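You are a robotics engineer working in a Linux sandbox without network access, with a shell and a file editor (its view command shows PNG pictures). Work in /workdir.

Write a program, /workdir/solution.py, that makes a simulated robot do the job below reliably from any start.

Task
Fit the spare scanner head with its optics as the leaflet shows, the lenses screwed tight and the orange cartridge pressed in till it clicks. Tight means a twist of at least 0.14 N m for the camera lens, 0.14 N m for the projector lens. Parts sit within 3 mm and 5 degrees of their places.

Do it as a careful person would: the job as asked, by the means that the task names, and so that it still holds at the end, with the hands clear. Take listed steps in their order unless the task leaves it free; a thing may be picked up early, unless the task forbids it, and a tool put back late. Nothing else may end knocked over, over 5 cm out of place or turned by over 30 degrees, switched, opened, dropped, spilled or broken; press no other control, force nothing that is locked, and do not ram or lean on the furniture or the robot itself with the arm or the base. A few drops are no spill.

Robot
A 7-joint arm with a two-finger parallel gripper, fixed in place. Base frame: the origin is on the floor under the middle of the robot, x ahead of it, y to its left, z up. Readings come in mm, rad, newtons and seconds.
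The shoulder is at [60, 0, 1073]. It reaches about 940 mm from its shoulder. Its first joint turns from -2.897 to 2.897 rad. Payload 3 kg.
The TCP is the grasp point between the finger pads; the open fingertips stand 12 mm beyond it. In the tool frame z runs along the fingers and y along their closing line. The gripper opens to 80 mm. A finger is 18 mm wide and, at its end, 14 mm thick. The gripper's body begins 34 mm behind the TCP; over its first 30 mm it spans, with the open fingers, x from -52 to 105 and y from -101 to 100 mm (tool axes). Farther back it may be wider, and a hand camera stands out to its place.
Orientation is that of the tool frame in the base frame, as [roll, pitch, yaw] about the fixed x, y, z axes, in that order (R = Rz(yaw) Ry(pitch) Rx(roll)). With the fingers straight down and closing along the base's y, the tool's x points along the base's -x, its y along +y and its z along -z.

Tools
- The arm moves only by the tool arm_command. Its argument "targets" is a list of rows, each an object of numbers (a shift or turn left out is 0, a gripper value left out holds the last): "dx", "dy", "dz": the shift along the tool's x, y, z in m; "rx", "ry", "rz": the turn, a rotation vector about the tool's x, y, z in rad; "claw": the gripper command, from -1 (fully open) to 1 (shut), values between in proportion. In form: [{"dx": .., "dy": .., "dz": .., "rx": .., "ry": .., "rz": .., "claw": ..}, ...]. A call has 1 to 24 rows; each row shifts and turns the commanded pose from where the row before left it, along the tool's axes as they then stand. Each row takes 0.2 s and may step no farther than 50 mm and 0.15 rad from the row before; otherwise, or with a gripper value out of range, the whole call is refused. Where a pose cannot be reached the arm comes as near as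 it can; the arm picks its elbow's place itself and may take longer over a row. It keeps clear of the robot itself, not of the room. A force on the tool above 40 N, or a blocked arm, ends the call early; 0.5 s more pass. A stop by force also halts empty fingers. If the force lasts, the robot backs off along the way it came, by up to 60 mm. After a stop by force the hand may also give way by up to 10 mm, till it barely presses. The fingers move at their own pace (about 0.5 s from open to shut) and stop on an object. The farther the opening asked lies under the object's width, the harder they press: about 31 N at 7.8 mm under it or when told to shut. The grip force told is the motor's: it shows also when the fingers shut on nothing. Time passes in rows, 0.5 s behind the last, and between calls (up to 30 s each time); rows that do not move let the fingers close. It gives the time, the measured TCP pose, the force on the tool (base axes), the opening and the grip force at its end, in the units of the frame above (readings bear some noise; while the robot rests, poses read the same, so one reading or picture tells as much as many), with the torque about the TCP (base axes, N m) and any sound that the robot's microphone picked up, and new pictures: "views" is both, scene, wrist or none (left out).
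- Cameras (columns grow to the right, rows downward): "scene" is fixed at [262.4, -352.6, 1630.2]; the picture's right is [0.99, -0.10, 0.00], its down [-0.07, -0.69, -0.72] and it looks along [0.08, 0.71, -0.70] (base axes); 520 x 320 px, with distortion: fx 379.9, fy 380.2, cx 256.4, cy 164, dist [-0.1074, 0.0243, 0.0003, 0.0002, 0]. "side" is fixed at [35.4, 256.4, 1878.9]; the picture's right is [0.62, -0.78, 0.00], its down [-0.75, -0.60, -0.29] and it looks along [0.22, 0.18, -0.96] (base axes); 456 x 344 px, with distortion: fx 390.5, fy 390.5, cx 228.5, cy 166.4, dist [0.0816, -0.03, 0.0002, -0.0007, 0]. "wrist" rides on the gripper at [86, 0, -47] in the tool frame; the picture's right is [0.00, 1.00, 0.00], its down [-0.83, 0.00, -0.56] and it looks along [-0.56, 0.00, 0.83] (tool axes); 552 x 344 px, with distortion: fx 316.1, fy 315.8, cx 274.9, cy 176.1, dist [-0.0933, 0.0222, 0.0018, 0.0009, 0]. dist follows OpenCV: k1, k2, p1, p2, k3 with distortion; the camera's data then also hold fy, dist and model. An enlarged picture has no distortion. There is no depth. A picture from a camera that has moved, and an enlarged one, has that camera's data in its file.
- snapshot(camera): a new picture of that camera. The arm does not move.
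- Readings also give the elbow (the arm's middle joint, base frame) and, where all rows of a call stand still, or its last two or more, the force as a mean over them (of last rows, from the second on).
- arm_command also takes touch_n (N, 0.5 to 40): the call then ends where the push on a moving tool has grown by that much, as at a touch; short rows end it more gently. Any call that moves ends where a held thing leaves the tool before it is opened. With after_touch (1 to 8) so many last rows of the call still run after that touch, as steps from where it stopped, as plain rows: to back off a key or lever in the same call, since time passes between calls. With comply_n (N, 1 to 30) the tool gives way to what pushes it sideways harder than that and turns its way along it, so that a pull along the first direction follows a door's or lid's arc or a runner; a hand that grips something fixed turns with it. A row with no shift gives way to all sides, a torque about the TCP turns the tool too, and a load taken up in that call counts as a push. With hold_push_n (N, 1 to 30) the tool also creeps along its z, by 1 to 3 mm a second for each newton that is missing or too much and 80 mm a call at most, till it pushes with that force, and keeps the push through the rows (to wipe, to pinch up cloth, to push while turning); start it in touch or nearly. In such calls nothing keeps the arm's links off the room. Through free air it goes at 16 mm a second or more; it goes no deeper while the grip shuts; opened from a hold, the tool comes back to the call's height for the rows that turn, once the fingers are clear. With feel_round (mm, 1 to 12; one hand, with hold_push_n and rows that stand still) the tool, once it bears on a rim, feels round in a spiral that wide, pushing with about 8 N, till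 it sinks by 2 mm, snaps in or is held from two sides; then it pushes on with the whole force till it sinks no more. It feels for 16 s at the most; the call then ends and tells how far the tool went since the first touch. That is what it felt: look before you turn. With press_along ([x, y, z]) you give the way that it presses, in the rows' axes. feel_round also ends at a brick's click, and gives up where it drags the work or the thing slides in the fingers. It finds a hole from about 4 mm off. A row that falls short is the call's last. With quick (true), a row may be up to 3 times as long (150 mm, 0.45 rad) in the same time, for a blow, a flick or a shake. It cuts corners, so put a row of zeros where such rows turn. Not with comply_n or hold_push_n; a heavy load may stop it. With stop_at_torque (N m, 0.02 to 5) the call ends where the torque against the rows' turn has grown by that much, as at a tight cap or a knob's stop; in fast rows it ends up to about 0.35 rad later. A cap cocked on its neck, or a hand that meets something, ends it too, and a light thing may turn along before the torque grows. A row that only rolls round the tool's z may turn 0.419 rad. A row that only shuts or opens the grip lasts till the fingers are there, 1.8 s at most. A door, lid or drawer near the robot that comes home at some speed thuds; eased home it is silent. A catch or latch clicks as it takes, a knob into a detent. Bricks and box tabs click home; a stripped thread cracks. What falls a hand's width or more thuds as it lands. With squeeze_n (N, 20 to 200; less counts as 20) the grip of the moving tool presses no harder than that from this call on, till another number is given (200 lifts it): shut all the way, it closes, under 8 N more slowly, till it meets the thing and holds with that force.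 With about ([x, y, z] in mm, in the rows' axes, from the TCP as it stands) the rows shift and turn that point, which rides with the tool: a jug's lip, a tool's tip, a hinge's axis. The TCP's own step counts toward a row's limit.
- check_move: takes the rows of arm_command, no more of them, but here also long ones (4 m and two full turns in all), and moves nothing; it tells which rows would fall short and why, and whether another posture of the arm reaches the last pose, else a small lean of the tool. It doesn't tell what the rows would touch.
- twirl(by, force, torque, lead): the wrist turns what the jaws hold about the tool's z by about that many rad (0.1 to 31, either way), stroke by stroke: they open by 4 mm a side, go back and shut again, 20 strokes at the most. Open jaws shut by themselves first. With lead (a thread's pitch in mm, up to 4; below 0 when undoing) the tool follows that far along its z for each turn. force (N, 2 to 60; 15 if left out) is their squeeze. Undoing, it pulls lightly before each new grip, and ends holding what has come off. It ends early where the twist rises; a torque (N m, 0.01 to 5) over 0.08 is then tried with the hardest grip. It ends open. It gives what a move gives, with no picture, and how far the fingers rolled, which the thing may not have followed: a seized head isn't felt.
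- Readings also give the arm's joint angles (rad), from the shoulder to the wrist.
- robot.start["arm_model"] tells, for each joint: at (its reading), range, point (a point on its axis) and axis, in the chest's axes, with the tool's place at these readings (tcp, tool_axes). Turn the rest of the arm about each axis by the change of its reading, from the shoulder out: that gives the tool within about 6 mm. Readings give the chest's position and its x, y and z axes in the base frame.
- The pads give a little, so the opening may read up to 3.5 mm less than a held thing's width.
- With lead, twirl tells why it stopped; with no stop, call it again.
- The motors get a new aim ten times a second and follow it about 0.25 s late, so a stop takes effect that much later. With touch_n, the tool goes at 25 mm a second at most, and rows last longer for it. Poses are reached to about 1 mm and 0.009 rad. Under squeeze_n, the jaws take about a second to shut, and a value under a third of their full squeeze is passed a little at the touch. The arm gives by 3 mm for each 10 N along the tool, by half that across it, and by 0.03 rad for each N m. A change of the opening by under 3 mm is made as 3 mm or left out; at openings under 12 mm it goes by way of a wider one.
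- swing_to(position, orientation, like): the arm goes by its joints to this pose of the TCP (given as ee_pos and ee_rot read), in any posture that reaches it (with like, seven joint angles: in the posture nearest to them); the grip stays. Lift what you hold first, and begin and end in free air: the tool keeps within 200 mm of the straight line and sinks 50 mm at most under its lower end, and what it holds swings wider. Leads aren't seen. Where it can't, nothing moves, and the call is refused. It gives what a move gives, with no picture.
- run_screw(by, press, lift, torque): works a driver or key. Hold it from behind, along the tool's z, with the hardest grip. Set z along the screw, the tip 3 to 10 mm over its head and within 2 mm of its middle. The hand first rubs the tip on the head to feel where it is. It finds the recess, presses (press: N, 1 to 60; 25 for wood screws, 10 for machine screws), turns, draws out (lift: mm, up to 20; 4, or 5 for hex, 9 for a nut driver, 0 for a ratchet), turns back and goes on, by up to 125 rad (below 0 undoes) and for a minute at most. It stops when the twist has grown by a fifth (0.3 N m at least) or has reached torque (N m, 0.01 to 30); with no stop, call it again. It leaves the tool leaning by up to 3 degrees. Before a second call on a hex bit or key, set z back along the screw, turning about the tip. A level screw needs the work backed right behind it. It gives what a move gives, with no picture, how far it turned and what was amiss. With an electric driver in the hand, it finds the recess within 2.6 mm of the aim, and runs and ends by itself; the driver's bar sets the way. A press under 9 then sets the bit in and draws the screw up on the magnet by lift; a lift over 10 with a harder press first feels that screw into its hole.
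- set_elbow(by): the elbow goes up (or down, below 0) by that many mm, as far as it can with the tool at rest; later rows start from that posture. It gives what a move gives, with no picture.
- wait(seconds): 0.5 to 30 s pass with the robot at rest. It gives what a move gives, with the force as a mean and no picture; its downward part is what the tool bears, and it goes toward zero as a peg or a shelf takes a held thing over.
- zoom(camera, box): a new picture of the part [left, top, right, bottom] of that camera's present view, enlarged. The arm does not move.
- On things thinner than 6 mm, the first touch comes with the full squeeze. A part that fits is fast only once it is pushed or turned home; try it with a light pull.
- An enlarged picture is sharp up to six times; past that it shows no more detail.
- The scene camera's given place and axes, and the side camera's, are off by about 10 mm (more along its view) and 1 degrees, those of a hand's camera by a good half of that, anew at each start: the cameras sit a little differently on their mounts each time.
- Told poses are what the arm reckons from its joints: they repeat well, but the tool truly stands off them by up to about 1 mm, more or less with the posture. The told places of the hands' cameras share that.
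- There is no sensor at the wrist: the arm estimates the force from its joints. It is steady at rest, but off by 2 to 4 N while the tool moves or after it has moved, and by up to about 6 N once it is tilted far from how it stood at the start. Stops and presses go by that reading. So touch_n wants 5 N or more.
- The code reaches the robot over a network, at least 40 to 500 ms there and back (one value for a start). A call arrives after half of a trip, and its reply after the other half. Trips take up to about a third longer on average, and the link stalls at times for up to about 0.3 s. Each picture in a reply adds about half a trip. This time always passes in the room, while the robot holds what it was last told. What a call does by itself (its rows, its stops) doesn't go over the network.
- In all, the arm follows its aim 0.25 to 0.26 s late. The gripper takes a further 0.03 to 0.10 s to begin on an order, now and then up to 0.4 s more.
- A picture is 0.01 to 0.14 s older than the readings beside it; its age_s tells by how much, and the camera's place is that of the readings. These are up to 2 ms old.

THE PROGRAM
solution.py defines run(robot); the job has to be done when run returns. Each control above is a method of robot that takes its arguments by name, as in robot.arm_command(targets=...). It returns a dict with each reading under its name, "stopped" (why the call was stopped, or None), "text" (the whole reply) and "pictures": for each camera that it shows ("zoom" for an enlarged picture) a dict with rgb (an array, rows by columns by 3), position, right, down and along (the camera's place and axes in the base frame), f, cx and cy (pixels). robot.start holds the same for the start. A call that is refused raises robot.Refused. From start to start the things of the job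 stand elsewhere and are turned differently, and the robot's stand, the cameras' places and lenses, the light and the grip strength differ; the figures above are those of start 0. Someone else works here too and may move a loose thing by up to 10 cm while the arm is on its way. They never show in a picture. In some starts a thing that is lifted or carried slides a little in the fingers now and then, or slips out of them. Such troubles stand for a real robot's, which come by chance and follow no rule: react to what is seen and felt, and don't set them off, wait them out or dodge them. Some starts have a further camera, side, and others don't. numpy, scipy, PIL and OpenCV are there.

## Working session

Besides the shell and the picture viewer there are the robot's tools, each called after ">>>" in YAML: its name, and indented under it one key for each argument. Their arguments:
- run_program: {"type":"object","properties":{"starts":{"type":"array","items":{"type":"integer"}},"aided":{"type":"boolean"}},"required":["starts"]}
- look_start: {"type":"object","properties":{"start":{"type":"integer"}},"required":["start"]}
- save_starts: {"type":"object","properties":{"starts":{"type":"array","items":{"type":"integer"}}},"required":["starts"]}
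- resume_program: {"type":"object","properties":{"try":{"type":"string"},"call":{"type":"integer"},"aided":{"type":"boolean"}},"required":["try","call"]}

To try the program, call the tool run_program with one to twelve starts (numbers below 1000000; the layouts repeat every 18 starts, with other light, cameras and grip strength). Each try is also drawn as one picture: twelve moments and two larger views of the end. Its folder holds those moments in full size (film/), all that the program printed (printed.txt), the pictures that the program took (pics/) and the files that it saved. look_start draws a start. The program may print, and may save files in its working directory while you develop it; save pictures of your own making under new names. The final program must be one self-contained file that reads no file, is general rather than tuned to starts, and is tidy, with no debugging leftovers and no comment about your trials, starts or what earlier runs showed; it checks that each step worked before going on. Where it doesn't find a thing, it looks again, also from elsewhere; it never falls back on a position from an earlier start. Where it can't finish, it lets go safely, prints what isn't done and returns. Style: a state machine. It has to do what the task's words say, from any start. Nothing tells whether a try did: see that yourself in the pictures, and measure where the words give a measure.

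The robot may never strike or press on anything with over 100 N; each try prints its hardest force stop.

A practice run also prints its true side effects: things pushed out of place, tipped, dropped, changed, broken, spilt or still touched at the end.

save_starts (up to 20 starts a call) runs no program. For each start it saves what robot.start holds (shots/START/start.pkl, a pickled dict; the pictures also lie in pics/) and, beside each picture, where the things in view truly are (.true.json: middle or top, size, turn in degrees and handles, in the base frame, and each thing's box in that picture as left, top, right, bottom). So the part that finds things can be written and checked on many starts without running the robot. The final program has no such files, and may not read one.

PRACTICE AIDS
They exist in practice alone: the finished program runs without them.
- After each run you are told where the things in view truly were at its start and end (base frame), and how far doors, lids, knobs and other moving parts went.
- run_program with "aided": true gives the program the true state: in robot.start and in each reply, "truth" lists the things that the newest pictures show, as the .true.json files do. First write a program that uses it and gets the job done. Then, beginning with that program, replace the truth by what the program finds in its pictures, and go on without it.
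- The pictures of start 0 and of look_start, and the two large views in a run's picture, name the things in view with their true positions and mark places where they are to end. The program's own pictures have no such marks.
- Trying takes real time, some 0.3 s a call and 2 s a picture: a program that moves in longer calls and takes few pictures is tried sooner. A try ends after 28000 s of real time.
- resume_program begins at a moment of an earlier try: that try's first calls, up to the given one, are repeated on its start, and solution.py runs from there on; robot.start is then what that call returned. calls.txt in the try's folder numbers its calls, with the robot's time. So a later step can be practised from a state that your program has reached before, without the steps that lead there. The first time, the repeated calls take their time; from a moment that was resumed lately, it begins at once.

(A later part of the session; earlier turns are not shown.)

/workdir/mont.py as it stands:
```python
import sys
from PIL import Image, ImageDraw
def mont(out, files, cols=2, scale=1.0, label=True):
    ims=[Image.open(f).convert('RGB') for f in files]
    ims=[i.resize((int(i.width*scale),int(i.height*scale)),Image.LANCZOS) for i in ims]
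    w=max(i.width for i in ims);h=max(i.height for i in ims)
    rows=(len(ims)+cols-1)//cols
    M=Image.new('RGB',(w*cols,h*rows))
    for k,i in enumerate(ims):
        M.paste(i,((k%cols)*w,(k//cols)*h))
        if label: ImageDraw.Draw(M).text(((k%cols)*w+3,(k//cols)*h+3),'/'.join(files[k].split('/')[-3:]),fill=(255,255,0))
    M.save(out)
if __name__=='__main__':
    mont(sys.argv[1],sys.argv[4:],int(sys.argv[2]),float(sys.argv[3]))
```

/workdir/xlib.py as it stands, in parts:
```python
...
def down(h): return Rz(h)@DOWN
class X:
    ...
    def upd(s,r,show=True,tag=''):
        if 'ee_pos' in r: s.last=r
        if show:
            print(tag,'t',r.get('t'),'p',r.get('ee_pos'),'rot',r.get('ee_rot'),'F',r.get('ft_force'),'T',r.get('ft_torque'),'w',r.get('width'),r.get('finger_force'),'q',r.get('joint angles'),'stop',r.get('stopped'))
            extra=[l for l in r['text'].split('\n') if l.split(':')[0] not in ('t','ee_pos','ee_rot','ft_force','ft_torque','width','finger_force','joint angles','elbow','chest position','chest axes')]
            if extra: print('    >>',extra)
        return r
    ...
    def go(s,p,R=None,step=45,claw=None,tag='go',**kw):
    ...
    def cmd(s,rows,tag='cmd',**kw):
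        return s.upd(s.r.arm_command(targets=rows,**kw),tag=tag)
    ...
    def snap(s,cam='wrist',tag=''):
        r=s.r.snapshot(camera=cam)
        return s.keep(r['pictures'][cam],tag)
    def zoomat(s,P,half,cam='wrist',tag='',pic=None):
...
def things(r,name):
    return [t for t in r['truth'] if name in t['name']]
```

```bash
cd /workdir; ls runs/004_start1 runs/004_start1/pics | tr '\n' ' '; head -30 runs/004_start1/printed.txt; head -20 runs/004_start1/calls.txt | cut -c1-250; P=(runs/004_start1/pics/*.png); python3 mont.py v/a.png 3 1.0 "${P[@]:3:21}"
```

```text
runs/004_start1: calls.txt film film.png log.pkl pics printed.txt solution.py  runs/004_start1/pics: 000_scene.json 000_scene.png 000_side.json 000_side.png 000_wrist.json 000_wrist.png 002_wrist.json 002_wrist.png 004_wrist.json 004_wrist.png 007_wrist.json 007_wrist.png 009_wrist.json 009_wrist.png 011_wrist.json 011_wrist.png 013_wrist.json 013_wrist.png 014_zoom.json 014_zoom.png 015_zoom.json 015_zoom.png 021_zoom.json 021_zoom.png 023_zoom.json 023_zoom.png 027_zoom.json 027_zoom.png 030_zoom.json 030_zoom.png 034_zoom.json 034_zoom.png 037_zoom.json 037_zoom.png 042_zoom.json 042_zoom.png 044_zoom.json 044_zoom.png 049_zoom.json 049_zoom.png 051_zoom.json 051_zoom.png 056_zoom.json 056_zoom.png 058_zoom.json 058_zoom.png 060_scene.json 060_scene.png go t 1.6 p [580.1, -35.2, 919.6] rot [3.14, -0.002, 3.141] F [0.7, 0.2, -0.1] T [-0.11, 0.27, -0.09] w 80.0 0.1 q [0.058, 0.15, -0.126, 2.313, 0.031, 0.682, -0.091] stop None
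    >> ["joints allow a turn about the tool's z of: [2.269, -3.665]"]
      err [ 0.1 -0.2 -0.4] [-0.002  0.002  0.001]
go t 3.4 p [579.6, -34.9, 920.2] rot [-3.141, 0.0, -2.333] F [0.4, -1.4, -0.3] T [0.3, 0.14, 0.01] w 80.0 0.1 q [-0.009, 0.145, -0.058, 2.316, 0.014, 0.681, -0.883] stop None
    >> ["joints allow a turn about the tool's z of: [2.967, -2.793]"]
      err [-0.4  0.1  0.2] [ 0.001 -0.    -0.009]
go t 6.5 p [579.6, -35.1, 920.4] rot [3.142, 0.004, 2.333] F [-0.1, -0.4, 1.0] T [0.11, 0.11, 0.12] w 80.0 0.2 q [0.115, 0.147, -0.182, 2.318, 0.038, 0.677, 0.714] stop None
    >> ["joints allow a turn about the tool's z of: [1.396, -4.363]"]
      err [-0.4 -0.1  0.4] [ 0.    -0.004  0.009]
go t 8.3 p [580.2, 55.8, 880.6] rot [3.14, -0.002, -3.138] F [0.0, 0.7, -2.3] T [0.05, -0.09, 0.04] w 80.0 0.1 q [0.133, 0.234, -0.026, 2.318, 0.014, 0.592, 0.093] stop None
    >> ["joints allow a turn about the tool's z of: [2.094, -4.363]"]
      err [0.2 0.8 0.6] [-0.002  0.002 -0.004]
go t 9.6 p [579.3, -35.1, 859.2] rot [3.137, -0.004, -3.14] F [0.3, -0.2, -1.6] T [0.19, 0.25, 0.02] w 80.0 0.1 q [0.007, 0.278, -0.072, 2.327, 0.047, 0.541, -0.105] stop None
    >> ["joints allow a turn about the tool's z of: [2.793, -4.189]"]
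      err [-0.7 -0.1 -0.8] [-0.005  0.004 -0.002]
go t 10.8 p [580.4, -135.4, 860.4] rot [-3.138, 0.005, 3.138] F [-0.1, 1.2, -0.3] T [-0.09, 0.23, 0.03] w 80.0 0.0 q [-0.129, 0.312, -0.12, 2.272, 0.068, 0.555, -0.297] stop None
    >> ["joints allow a turn about the tool's z of: [2.967, -4.014]"]
      err [ 0.4 -0.4  0.4] [ 0.004 -0.005  0.004]
go t 12.1 p [579.8, -134.9, 950.3] rot [3.139, 0.0, -3.14] F [-0.4, 0.3, -1.2] T [0.07, 0.05, -0.19] w 80.0 0.1 q [-0.119, 0.131, -0.136, 2.243, 0.028, 0.771, -0.276] stop None
    >> ["joints allow a turn about the tool's z of: [2.269, -3.316]"]
      err [-0.2  0.1  0.3] [-0.003  0.    -0.002]
{'name': 'blue filter', 'centre': [578.0, 290.0, 749.0], 'size': [25.0, 25.0, 18.0], 'yaw': -18.0, 'tilt': 0, 'foot_top_z': [740.0, 758.0]}
go t 15.4 p [578.6, 289.0, 949.2] rot [3.141, 0.0, 3.141] F [1.5, -0.6, -0.2] T [0.05, 0.16, 0.14] w 80.0 0.1 q [0.335, 0.284, 0.18, 2.03, -0.068, 0.834, 0.553] stop None
    >> ["joints allow a turn about the tool's z of: [1.571, -4.712]"]
      err [ 0.6 -1.  -0.8] [-0.001 -0.     0.001]
go t 17.2 p [638.5, 290.7, 890.5] rot [3.141, 0.0, 3.141] F [0.0, -0.5, -1.0] T [0.1, 0.0, -0.01] w 80.0 0.1 q [0.33, 0.52, 0.148, 1.829, -0.103, 0.799, 0.531] stop None
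    >> ["joints allow a turn about the tool's z of: [2.094, -4.712]"]
      err [0.5 0.7 0.5] [-0.001 -0.     0.001]
go t 18.4 p [537.6, 290.2, 849.3] rot [3.141, 0.002, 3.141] F [1.3, -1.0, -0.3] T [0.27, 0.11, 0.13] w 80.0 0.1 q [0.379, 0.387, 0.162, 2.19, -0.117, 0.569, 0.628] stop None
    >> ["joints allow a turn about the tool's z of: [2.269, -4.887]"]
1 1.6 s arm_command
2 1.6 s snapshot
3 3.4 s arm_command
4 3.5 s snapshot
5 6.5 s arm_command
6 6.5 s snapshot
7 8.3 s arm_command
8 8.4 s snapshot
9 9.6 s arm_command
10 9.7 s snapshot
11 10.8 s arm_command
12 10.9 s snapshot
13 11.0 s zoom
14 11.1 s zoom
15 12.1 s arm_command
16 15.4 s arm_command
17 17.2 s arm_command
18 17.2 s zoom
19 18.4 s arm_command
20 18.5 s zoom
```

View /workdir/v/a.png

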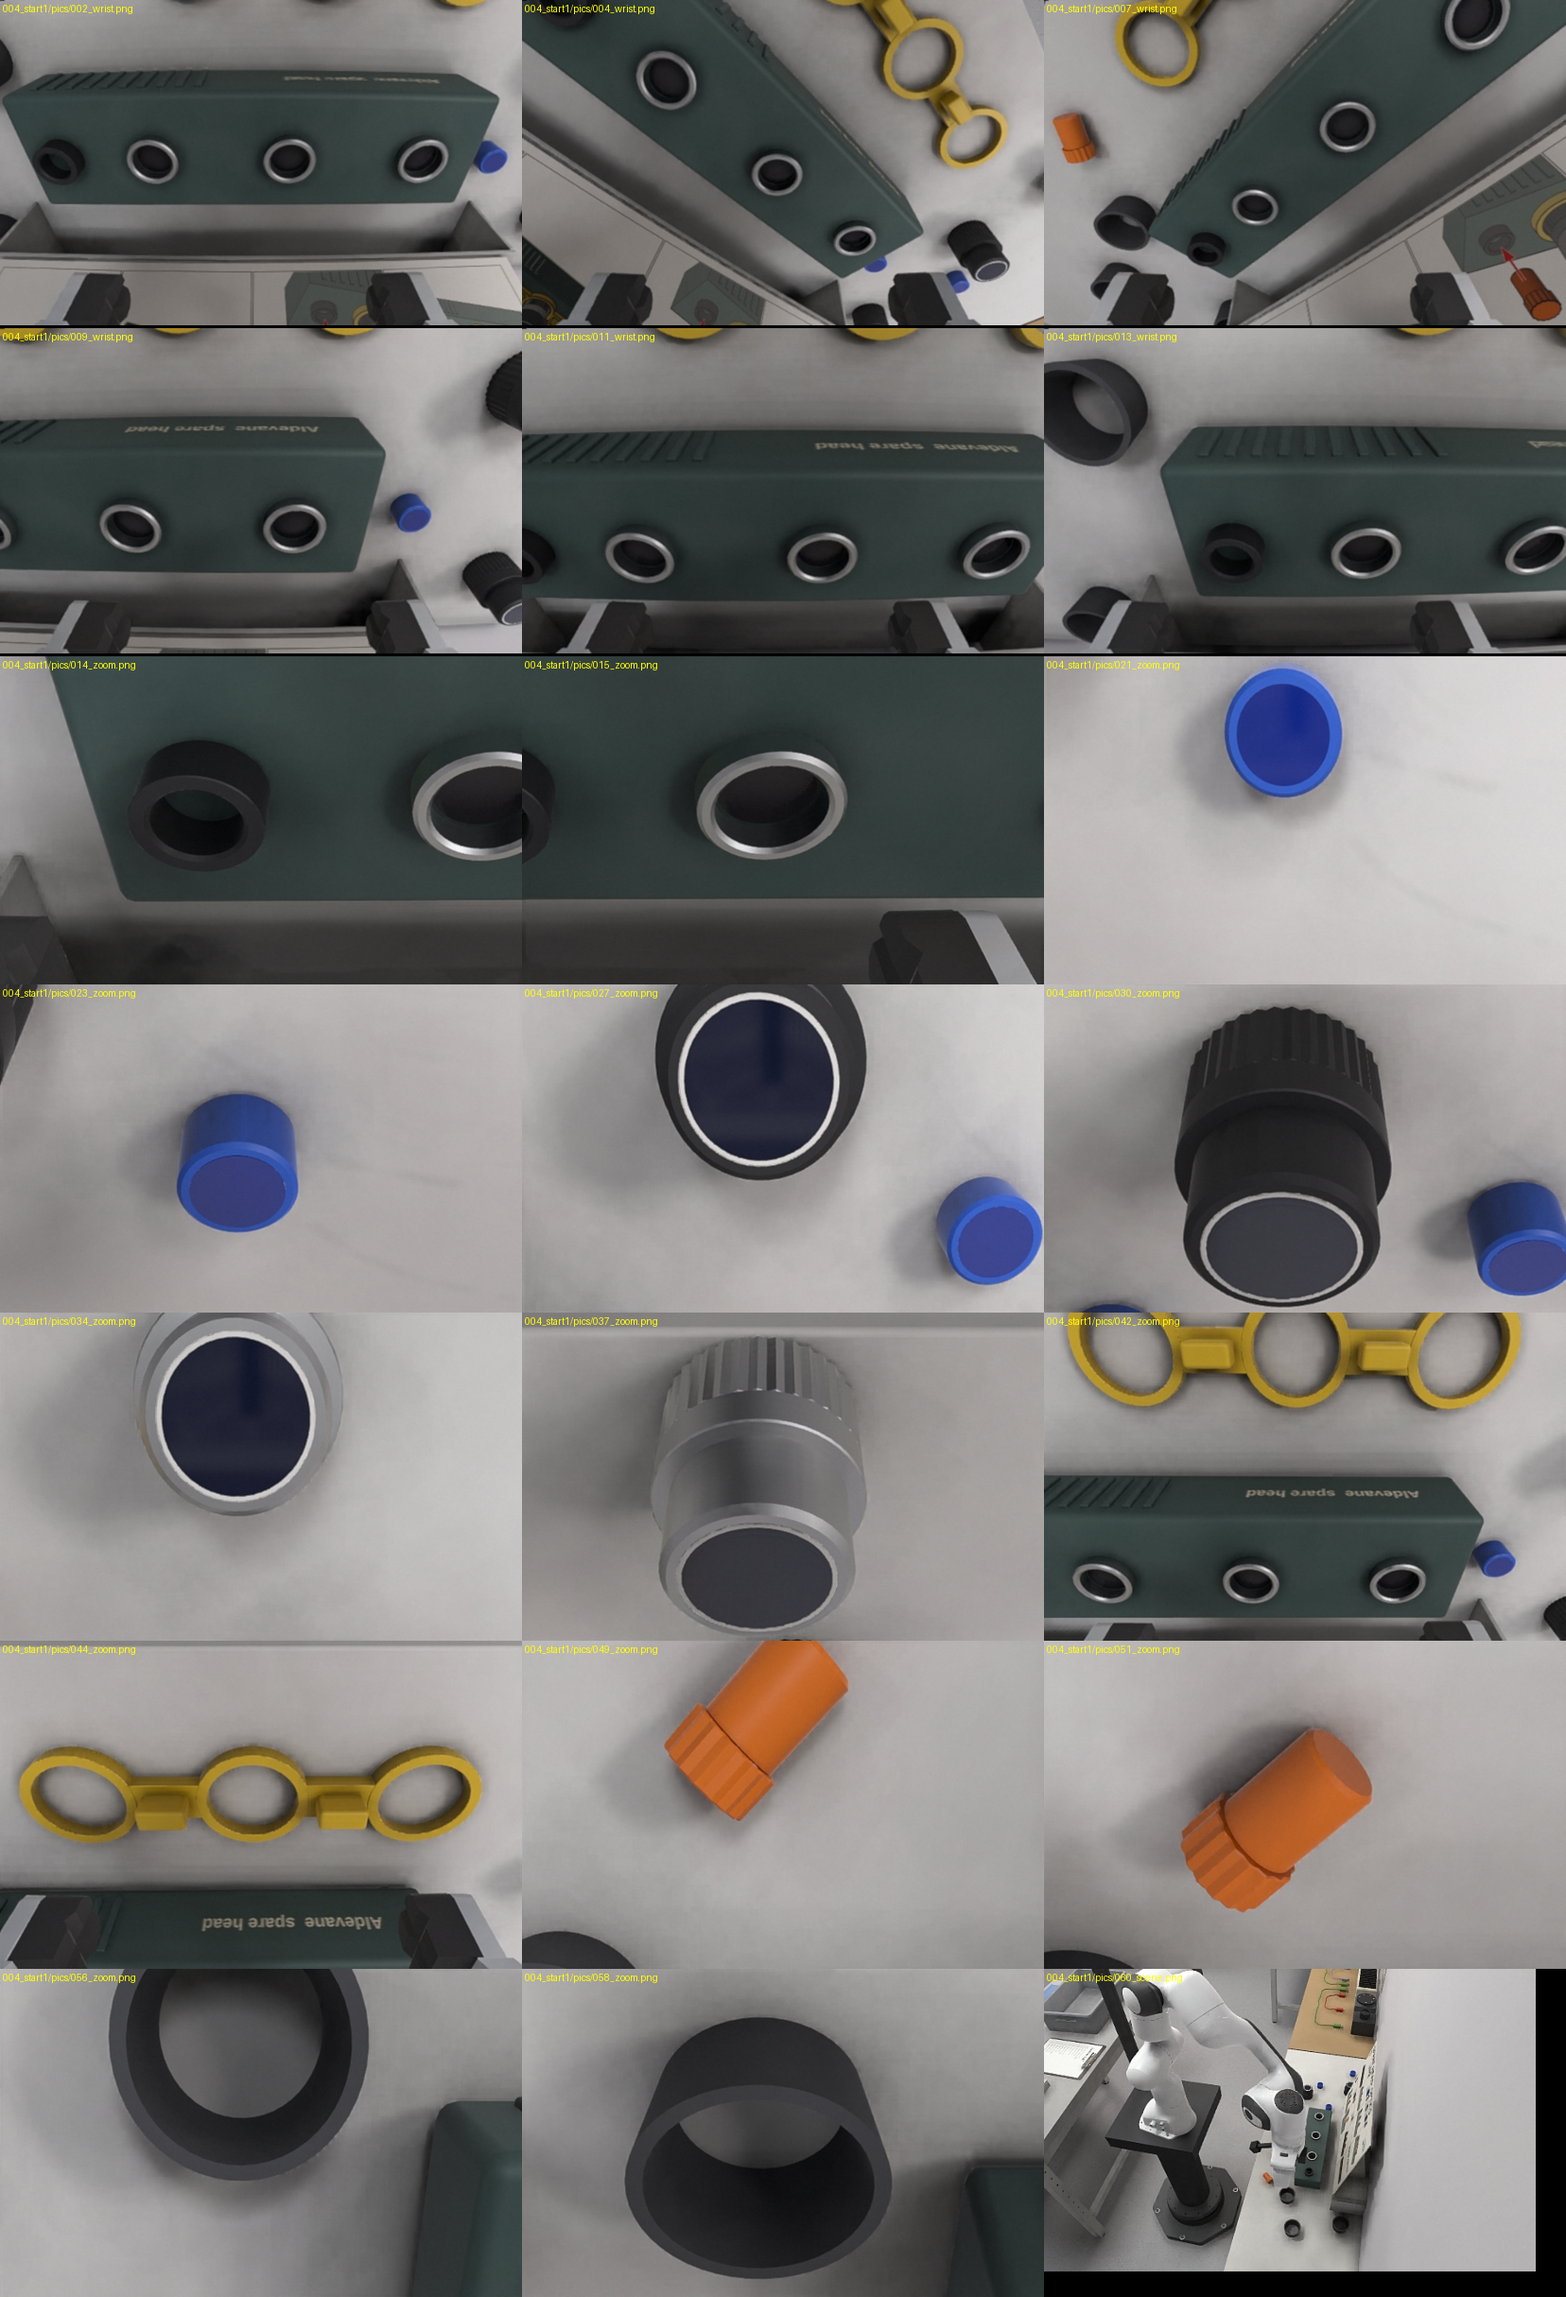

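```bash
cd /workdir; cat > geo.py <<'EOF'
import numpy as np, cv2, pickle
from scipy.spatial.transform import Rotation as Rot
from scipy.optimize import least_squares
from scipy.ndimage import map_coordinates, gaussian_filter
np.set_printoptions(precision=3,suppress=True,linewidth=200)
C0=np.array([86,0,-47.4]); A0=np.array([[0,1,0],[-.8266,0,-.5628],[-.5628,0,.8266]]).T
def cam(e,cal):
    R=e['R']; c=e['p']+R@(C0+cal[:3]); A=R@Rot.from_rotvec(cal[3:6]).as_matrix()@A0
    return c,A
def proj(pic,c,A,P):
    v=(np.atleast_2d(P)-c)@A; x=v[:,0]/v[:,2]; y=v[:,1]/v[:,2]
    if 'dist' in pic:
        k1,k2,p1,p2,k3=pic['dist']; r2=x*x+y*y; g=1+k1*r2+k2*r2*r2
        x,y=x*g+2*p1*x*y+p2*(r2+2*x*x), y*g+p1*(r2+2*y*y)+2*p2*x*y
    return np.stack([pic['f']*x+pic['cx'],pic.get('fy',pic['f'])*y+pic['cy']],1)
def rect(pic,c,A,z,x0,y0,half,res):
    n=int(2*half/res); g=(np.arange(n)-(n-1)/2)*res
    X,Y=np.meshgrid(x0+g,y0-g)
    uv=proj(pic,c,A,np.stack([X.ravel(),Y.ravel(),np.full(X.size,z)],1)).astype('f4').reshape(n,n,2)
    return cv2.remap(pic['rgb'],uv[...,0],uv[...,1],cv2.INTER_LINEAR)
def circ(c,r,n=72):
    a=np.arange(n)*2*np.pi/n
    return np.array(c)+r*np.stack([np.cos(a),np.sin(a),0*a],1)
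def edges(img,uv,nrm,span,sign):
    s=np.arange(-span,span+.01,.25)
    P=uv[:,None]+s[None,:,None]*nrm[:,None]
    v=map_coordinates(img,[P[...,1],P[...,0]],order=1,mode='constant',cval=np.nan)
    g=np.gradient(v,axis=1)*sign; ok=np.isfinite(g).all(1); g=np.nan_to_num(g)
    g=gaussian_filter(g,(0,2))
    k=np.clip(g.argmax(1),1,len(s)-2); i=np.arange(len(k))
    a,b,c=g[i,k-1],g[i,k],g[i,k+1]; d=np.clip((a-c)/(2*(a-2*b+c)-1e-9),-1,1)
    return uv+(s[k]+d*.25)[:,None]*nrm, b*ok
def normals(uv):
    t=np.roll(uv,-1,0)-np.roll(uv,1,0); n=np.stack([t[:,1],-t[:,0]],1); n/=np.linalg.norm(n,axis=1)[:,None]
    return n*np.sign(((uv-uv.mean(0))*n).sum())
EOF
cat > t1.py <<'EOF'
from geo import *
L=pickle.load(open('runs/004_start1/log.pkl','rb'))
for e in L[:8]:
    p=e['pic']; A=np.array([p['right'],p['down'],p['along']]).T
    print(e['R'].T@(p['position']-e['p']), Rot.from_matrix(e['R'].T@A@A0.T).as_rotvec(), p['f'],p['cx'],p['cy'],p['rgb'].shape)
# ring centres from bright blobs
obs=[]
for i,e in enumerate(L[:6]):
    c,A=cam(e,np.zeros(6)); g=cv2.cvtColor(e['pic']['rgb'],cv2.COLOR_RGB2GRAY).astype('f4')
    im=rect(e['pic'],c,A,806,600,-35,160,.5); gi=cv2.cvtColor(im,cv2.COLOR_RGB2GRAY).astype('f4')
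    yy,xx=np.mgrid[-45:46,-45:46]*.5; r=np.hypot(xx,yy); K=((r>13.5)&(r<16.5))*1.; K/=K.sum(); K2=(((r>9)&(r<12))|((r>18.5)&(r<21.5)))*1.; K-=K2/K2.sum()
    S=cv2.filter2D(gi,-1,K)
    for k in range(3):
        j=np.unravel_index(S.argmax(),S.shape)
        if S[j]<55: break
        P=np.array([600+(j[1]-319.5)*.5,-35-(j[0]-319.5)*.5,806]); print(i,P,S[j]); cv2.circle(S,(j[1],j[0]),60,0,-1)
        obs.append((i,int(round((P[1]+20)/90))+1,P))
pts=[]
for i,k,P in obs:
    e=L[i]; c,A=cam(e,np.zeros(6)); g=e['pic']['rgb'].astype('f4').mean(2)
    for kind,(r,sg) in enumerate([(17.3,-1),(13,1)]):
        uv=proj(e['pic'],c,A,circ(P,r)); n=normals(uv); q,w=edges(g,uv,n,3.5,sg)
        pts.append((i,k,kind,q[w>1],n[w>1],w>1))
def res(x):
    out=[]
    for i,k,kind,q,n,m in pts:
        e=L[i]; c,A=cam(e,x[:6]); c=c+x[14+3*i:17+3*i]
        P=[x[6+k*0]+x[12]*(k-1),x[7]+x[8]*(k-1),x[9]+x[13]*kind]
        uv=proj(e['pic'],c,A,circ(P,x[10+kind]))[m]
        out.append(((uv-q)*n).sum(1))
    out.append(x[14:]/.3*3)
    return np.concatenate(out)
x=np.r_[np.zeros(6),600,-20,90,806,17.3,13,0,0,np.zeros(18)]
s=least_squares(res,x,loss='soft_l1',f_scale=.5); print(s.x,np.std(s.fun),np.median(abs(s.fun)))
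np.save('cal1.npy',s.x[:6])
EOF
python3 t1.py
```

```text
[ 85.794  -0.576 -47.029] [0.    0.001 0.001] 316.1 274.9 176.1 (344, 552, 3)
[ 85.382  -0.523 -47.6  ] [-0.002  0.002  0.002] 316.1 274.9 176.1 (344, 552, 3)
[ 85.107  -0.159 -47.541] [-0.     0.002 -0.001] 316.1 274.9 176.1 (344, 552, 3)
[ 85.598  -0.618 -47.23 ] [-0.001  0.002  0.001] 316.1 274.9 176.1 (344, 552, 3)
[ 85.592  -0.646 -47.461] [0.    0.    0.002] 316.1 274.9 176.1 (344, 552, 3)
[ 85.564  -0.379 -47.427] [-0.     0.002  0.002] 316.1 274.9 176.1 (344, 552, 3)
[ 85.565  -0.278 -47.328] [0.    0.002 0.002] 676.3 373.7 23.4 (347, 552, 3)
[ 85.565  -0.178 -47.328] [0.001 0.002 0.002] 671.1 122.9 24.0 (347, 552, 3)
0 [599.75  73.25 806.  ] 84.63723
0 [ 599.75 -105.25  806.  ] 78.68721
0 [599.75 -15.75 806.  ] 77.935974
1 [603.75  74.75 806.  ] 86.718765
1 [603.75 -14.75 806.  ] 77.31697
1 [ 603.25 -103.75  806.  ] 70.416115
2 [ 595.75 -104.25  806.  ] 79.17632
2 [595.75 -14.25 806.  ] 78.421005
2 [595.75  74.75 806.  ] 56.822464
3 [599.75  74.75 806.  ] 82.55495
3 [599.75 -14.75 806.  ] 81.3192
4 [598.25  72.75 806.  ] 86.81934
4 [598.75 -15.25 806.  ] 79.40732
4 [ 599.25 -104.25  806.  ] 77.49606
5 [ 598.75 -105.75  806.  ] 87.78115
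5 [598.25 -17.75 806.  ] 80.72847
[ -0.289   3.495 -34.889  -0.009   0.005  -0.001 600.214 -10.874  90.03  839.124  16.965  13.032   0.364   0.043  -0.002  -0.012   0.029   0.025   0.137   0.036   0.313   0.017   0.192  -0.015
  -0.137  -0.081  -0.082  -0.016  -0.018  -0.013   0.011  -0.081] 0.6731733097828583 0.18522720569938542
```

```bash
cd /workdir; cat >> t1.py <<'EOF'
# tie z through the lens tops (true z 790)
X0=s.x.copy()
from PIL import Image
for dz in (31,32,33,34,35):
    cal=X0[:6]+[0,0,dz,0,0,0]
    out=[]
    for i,P,r in [(10,[534,228,790],16),(11,[534,228,790],16),(13,[424,220,790],16)]:
        e=L[i]; c,A=cam(e,cal); g=e['pic']['rgb'].astype('f4').mean(2); x=np.r_[P[:2],r]
        for it in range(4):
            uv=proj(e['pic'],c,A,circ([x[0],x[1],790],x[2])); n=normals(uv); q,w=edges(g,uv,n,14 if it<2 else 4,1); m=w>1
            x=least_squares(lambda x:((proj(e['pic'],c,A,circ([x[0],x[1],790],x[2]))-q)*n).sum(1)[m],x,loss='soft_l1').x
        out.append(x)
    print(dz,'mount z',X0[9]-dz,out)
EOF
python3 t1.py | tail -5
```

```text
31 mount z 808.1235675292106 [array([535.146, 227.881,  15.086]), array([542.017, 227.674,  15.387]), array([432.551, 219.095,  15.388])]
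32 mount z 807.1235675292106 [array([534.965, 227.907,  14.986]), array([540.814, 227.704,  15.248]), array([431.344, 219.132,  15.249])]
33 mount z 806.1235675292106 [array([534.785, 227.933,  14.887]), array([541.302, 227.942,  16.483]), array([430.138, 219.168,  15.111])]
34 mount z 805.1235675292106 [array([534.604, 227.958,  14.787]), array([540.098, 227.854,  16.323]), array([428.932, 219.205,  14.972])]
35 mount z 804.1235675292106 [array([534.423, 227.984,  14.687]), array([538.883, 227.736,  16.187]), array([427.726, 219.241,  14.833])]
```

```bash
cd /workdir; cat > t2.py <<'EOF'
from geo import *
L=pickle.load(open('runs/004_start1/log.pkl','rb'))
cal=np.load('cal1.npy')+[0,0,39.1,0,0,0]
def ov(i,circles,sc=1.5,lines=[]):
    e=L[i]; c,A=cam(e,cal); im=cv2.resize((255*(e['pic']['rgb']/255.)**.6).astype('u1'),None,fx=sc,fy=sc,interpolation=cv2.INTER_CUBIC)
    for P,r in circles:
        for u in (proj(e['pic'],c,A,circ(P,r,48))+.5)*sc-.5: cv2.circle(im,(int(u[0]*16),int(u[1]*16)),12,(255,0,0),-1,cv2.LINE_AA,4)
    for a,b in lines:
        for u in (proj(e['pic'],c,A,np.linspace(a,b,40))+.5)*sc-.5: cv2.circle(im,(int(u[0]*16),int(u[1]*16)),12,(255,0,0),-1,cv2.LINE_AA,4)
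    return im[:516,:828]
def st(x,y,prof): return [([x,y,z],r) for r,z in prof]
ims=[ov(6,st(600.2,-105,[(17,800),(13,800),(17,795)])+st(600.2,-165,[(15,807),(10.5,807),(15,795)]),lines=[([645,-195,795],[645,0,795]),([555,-195,795],[645,-195,795])]),
 ov(9,st(578,290,[(12.5,740),(12.5,757),(10,758)])),
 ov(11,st(534,228,[(23,740),(23,770),(19,770),(19,789),(16,790)])),
 ov(19,st(541,-243,[(23,740),(27,768),(24,768),(20,740)])),
 ov(15,sum([st(479,17+k*90,[(29.5,748),(24,748),(29.5,740)]) for k in (-1,0,1)],[])),
 ov(13,st(424,220,[(23,740),(23,770),(19,770),(19,789),(16,790)]))]
cv2.imwrite('v/a.png',np.vstack([np.hstack(ims[k:k+2]) for k in (0,2,4)])[...,::-1])
EOF
python3 t2.py
```

```text
(no output)
```

View /workdir/v/a.png

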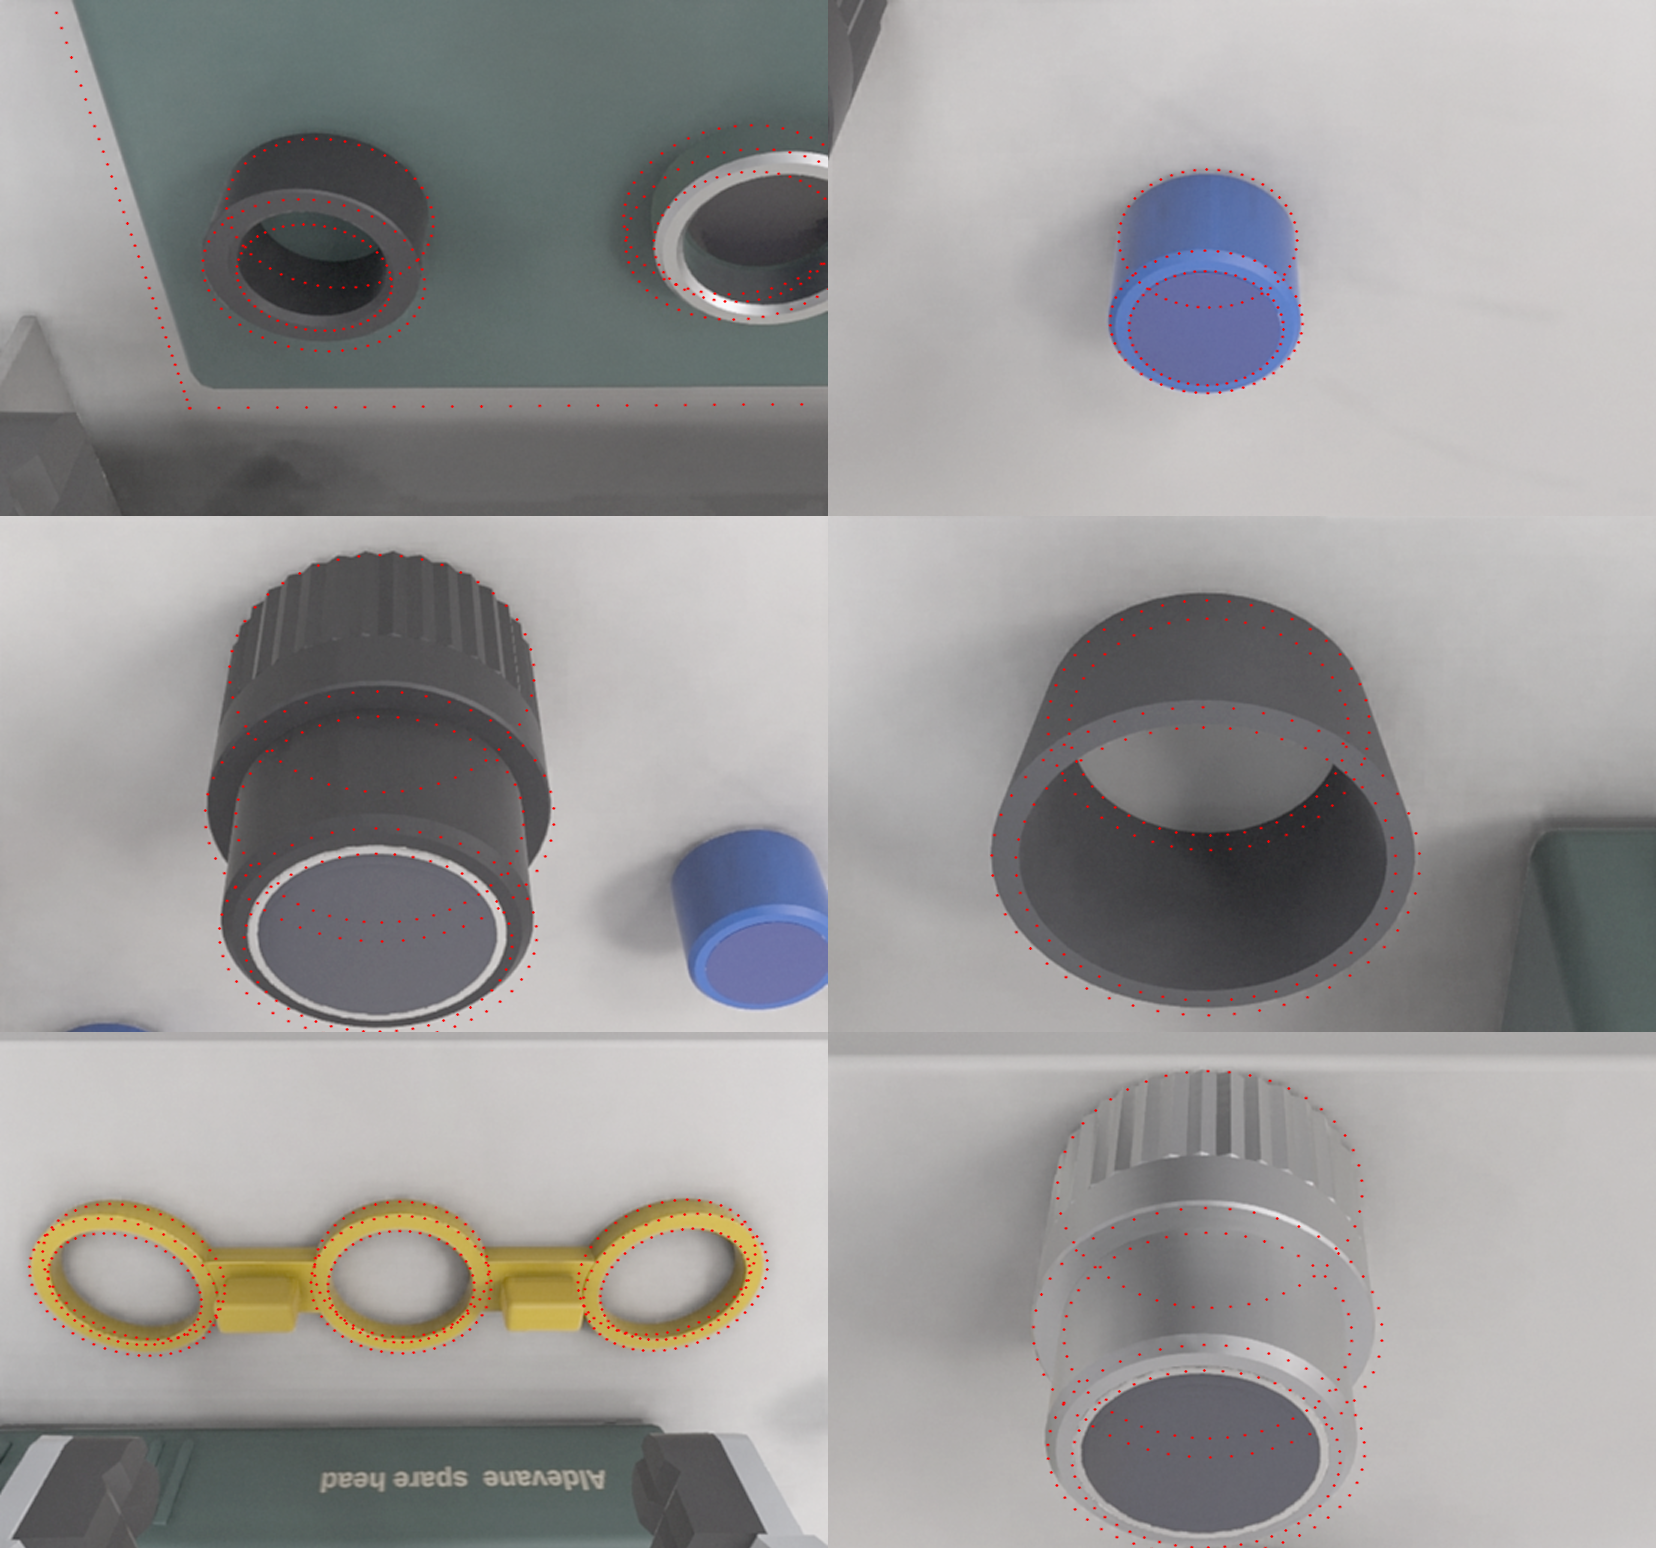

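```bash
cd /workdir; cat > e2.py <<'EOF'
def run(robot):
    x=X(robot); T=robot.start; D=down(0)
    r=robot.snapshot(camera='wrist'); print(r.keys(), r['text'])
    x.go([578,290,860],D)
    for k in range(2): x.cmd([{}],tag='zero')
    for k in range(5): x.cmd([dict(dx=.0003)],tag='+.3')
    for k in range(3): x.cmd([dict(dx=-.0005)],tag='-.5')
    for k in range(3): x.cmd([dict(ry=.004)],tag='ry')
    x.go([578,290,800],D,claw=-0.1)
    x.go([578,290,761],D,step=15)
    x.go([578,290,761],D)
    x.snap(tag='pre')
    x.cmd([dict(claw=1)],tag='shut'); x.snap(tag='held')
    x.go([578,290,860],D); x.snap(tag='up')
    x.go([600,75,860],D)
    x.go([600,75,828],D); x.go([600,75,828],D); x.snap(tag='over')
    x.go([600,75,805],D,step=3,touch_n=6); x.snap(tag='in')
    x.cmd([dict(claw=0.1)],tag='open')
    x.go([600,75,860],D); r=robot.snapshot(camera='wrist'); print(things(r,'filter'))
    x.zoomat([600,75,800],30)
    x.go([534,228,880],D,claw=-1)
    x.go([534,228,800],D);x.go([534,228,783],D,step=10);x.go([534,228,783],D)
    x.snap(tag='pre')
    x.cmd([dict(claw=1)],tag='shut'); x.snap(tag='held')
    x.go([534,228,900],D)
    x.go([600,75,900],D)
    x.go([600,75,862],D); x.go([600,75,862],D); x.snap(tag='over')
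    x.go([600,75,830],D,step=3,touch_n=6); r=robot.snapshot(camera='wrist'); print(things(r,'camera'))
    x.snap('side')
EOF
cat xlib.py e2.py > solution.py
```

```text
(no output)
```

>>> run_program:
  starts: [1]
  aided: true

```text
start 1: the program ran to its end; ended at 36 s after 48 calls; force stops 0; side effects: so lens0 is still touched; picture: runs/005_start1/film.png
truly, at the start (base frame, mm): blue filter middle [629.0, 176.0, 749.0], turned 34.0 degrees; lens hood middle [727.0, -311.0, 754.0], turned 127.0 degrees; blue filter middle [708.0, 389.0, 749.0], turned -46.0 degrees; lens hood middle [541.0, -243.0, 754.0], turned 92.0 degrees; blue filter middle [578.0, 290.0, 749.0], turned -18.0 degrees; lens hood middle [579.0, -353.0, 754.0], turned 24.0 degrees; yellow lens guard middle [479.0, 17.0, 752.0], turned 90.0 degrees; camera lens middle [534.0, 228.0, 765.0], turned 80.0 degrees; projector lens middle [424.0, 220.0, 765.0], turned -84.0 degrees; camera lens middle [703.0, 279.0, 765.0], turned 122.0 degrees; drying cartridge middle [462.0, -186.0, 751.0], turned 135.0 degrees; leaflet middle [741.0, -35.0, 958.0], turned -90.0 degrees; spare scanner head middle [600.0, -35.0, 773.0], turned -90.0 degrees
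truly, at the end (base frame, mm): blue filter middle [629.0, 176.0, 749.0], turned 34.0 degrees; lens hood middle [727.0, -311.0, 754.0], turned 127.0 degrees; blue filter middle [708.0, 389.0, 749.0], turned -46.0 degrees; lens hood middle [541.0, -243.0, 754.0], turned 92.0 degrees; blue filter middle [600.0, 79.0, 810.0], turned -4.0 degrees; lens hood middle [579.0, -353.0, 754.0], turned 24.0 degrees; yellow lens guard middle [479.0, 17.0, 752.0], turned 90.0 degrees; camera lens middle [599.0, 76.0, 829.0], turned 80.0 degrees; projector lens middle [424.0, 220.0, 765.0], turned -84.0 degrees; camera lens middle [703.0, 279.0, 765.0], turned 122.0 degrees; drying cartridge middle [462.0, -186.0, 751.0], turned 135.0 degrees; spare scanner head middle [600.0, -35.0, 773.0], turned -90.0 degrees; leaflet middle [741.0, -35.0, 958.0], turned -90.0 degrees
.318, 0.482, 0.113, 2.281, -0.138, 0.384, 0.545] stop None
    >> ["joints allow a turn about the tool's z of: [2.269, -4.887]"]
      err [ 0.1 -0.2  0.1] [-0.002  0.    -0.002]
shut t 29.3 p [534.0, 228.2, 783.3] rot [3.14, 0.002, -3.14] F [-0.4, -0.7, 0.2] T [0.16, 0.0, 0.03] w 37.0 42.8 q [0.318, 0.48, 0.113, 2.283, -0.138, 0.384, 0.545] stop None
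    >> ['mean force: [-0.14, -0.24, 0.37]', "joints allow a turn about the tool's z of: [2.269, -4.887]"]
go t 30.7 p [534.9, 228.0, 900.0] rot [3.14, -0.004, -3.14] F [1.8, -0.9, -1.1] T [0.26, 0.15, -0.15] w 37.0 43.4 q [0.276, 0.204, 0.169, 2.302, -0.052, 0.641, 0.482] stop None
    >> ["joints allow a turn about the tool's z of: [1.571, -4.712]"]
      err [0.9 0.  0. ] [-0.002  0.004 -0.002]
go t 32.1 p [599.3, 74.6, 899.6] rot [-3.141, -0.003, 3.138] F [-0.5, -0.8, -0.8] T [0.0, 0.12, 0.11] w 37.0 42.9 q [0.079, 0.244, 0.059, 2.238, -0.023, 0.663, 0.157] stop None
    >> ["joints allow a turn about the tool's z of: [2.094, -4.363]"]
      err [-0.7 -0.4 -0.4] [0.001 0.003 0.004]
go t 32.9 p [600.7, 75.6, 863.2] rot [-3.141, 0.002, -3.136] F [1.5, 0.5, -2.1] T [0.05, 0.03, 0.01] w 37.0 43.4 q [0.082, 0.325, 0.056, 2.239, -0.033, 0.578, 0.157] stop None
    >> ["joints allow a turn about the tool's z of: [2.618, -4.363]"]
      err [0.7 0.6 1.2] [ 0.001 -0.002 -0.006]
go t 33.7 p [599.7, 74.4, 861.1] rot [-3.141, 0.0, 3.138] F [0.5, 0.1, -1.6] T [0.14, 0.06, 0.21] w 37.0 43.2 q [0.082, 0.325, 0.054, 2.244, -0.033, 0.572, 0.164] stop None
    >> ["joints allow a turn about the tool's z of: [2.618, -4.363]"]
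      err [-0.3 -0.6 -0.9] [0.001 0.    0.004]
go t 35.8 p [599.4, 75.0, 847.6] rot [-3.141, 0.0, 3.138] F [-2.3, 0.9, -0.4] T [0.01, -0.22, 0.16] w 37.0 42.7 q [0.084, 0.356, 0.052, 2.243, -0.037, 0.543, 0.168] stop stopped in row 7: the force on the tool changed by as much as was asked; the commanded pose now lies on the row's line, as far along as the tool got
    >> ["joints allow a turn about the tool's z of: [2.618, -4.538]", "stopped in row 7: the force on the tool changed by as much as was asked; the commanded pose now lies on the row's line, as far along as the tool got"]
      err [-0.6  0.  17.6] [0.001 0.    0.004]
[{'name': 'camera lens', 'centre': [599.0, 76.0, 829.0], 'size': [46.0, 46.0, 50.0], 'yaw': 80.0, 'tilt': 0, 'foot_top_z': [804.0, 854.0]}, {'name': 'camera lens', 'centre': [703.0, 279.0, 765.0], 'size': [46.0, 46.0, 50.0], 'yaw': 122.0, 'tilt': 0, 'foot_top_z': [740.0, 790.0]}]
```

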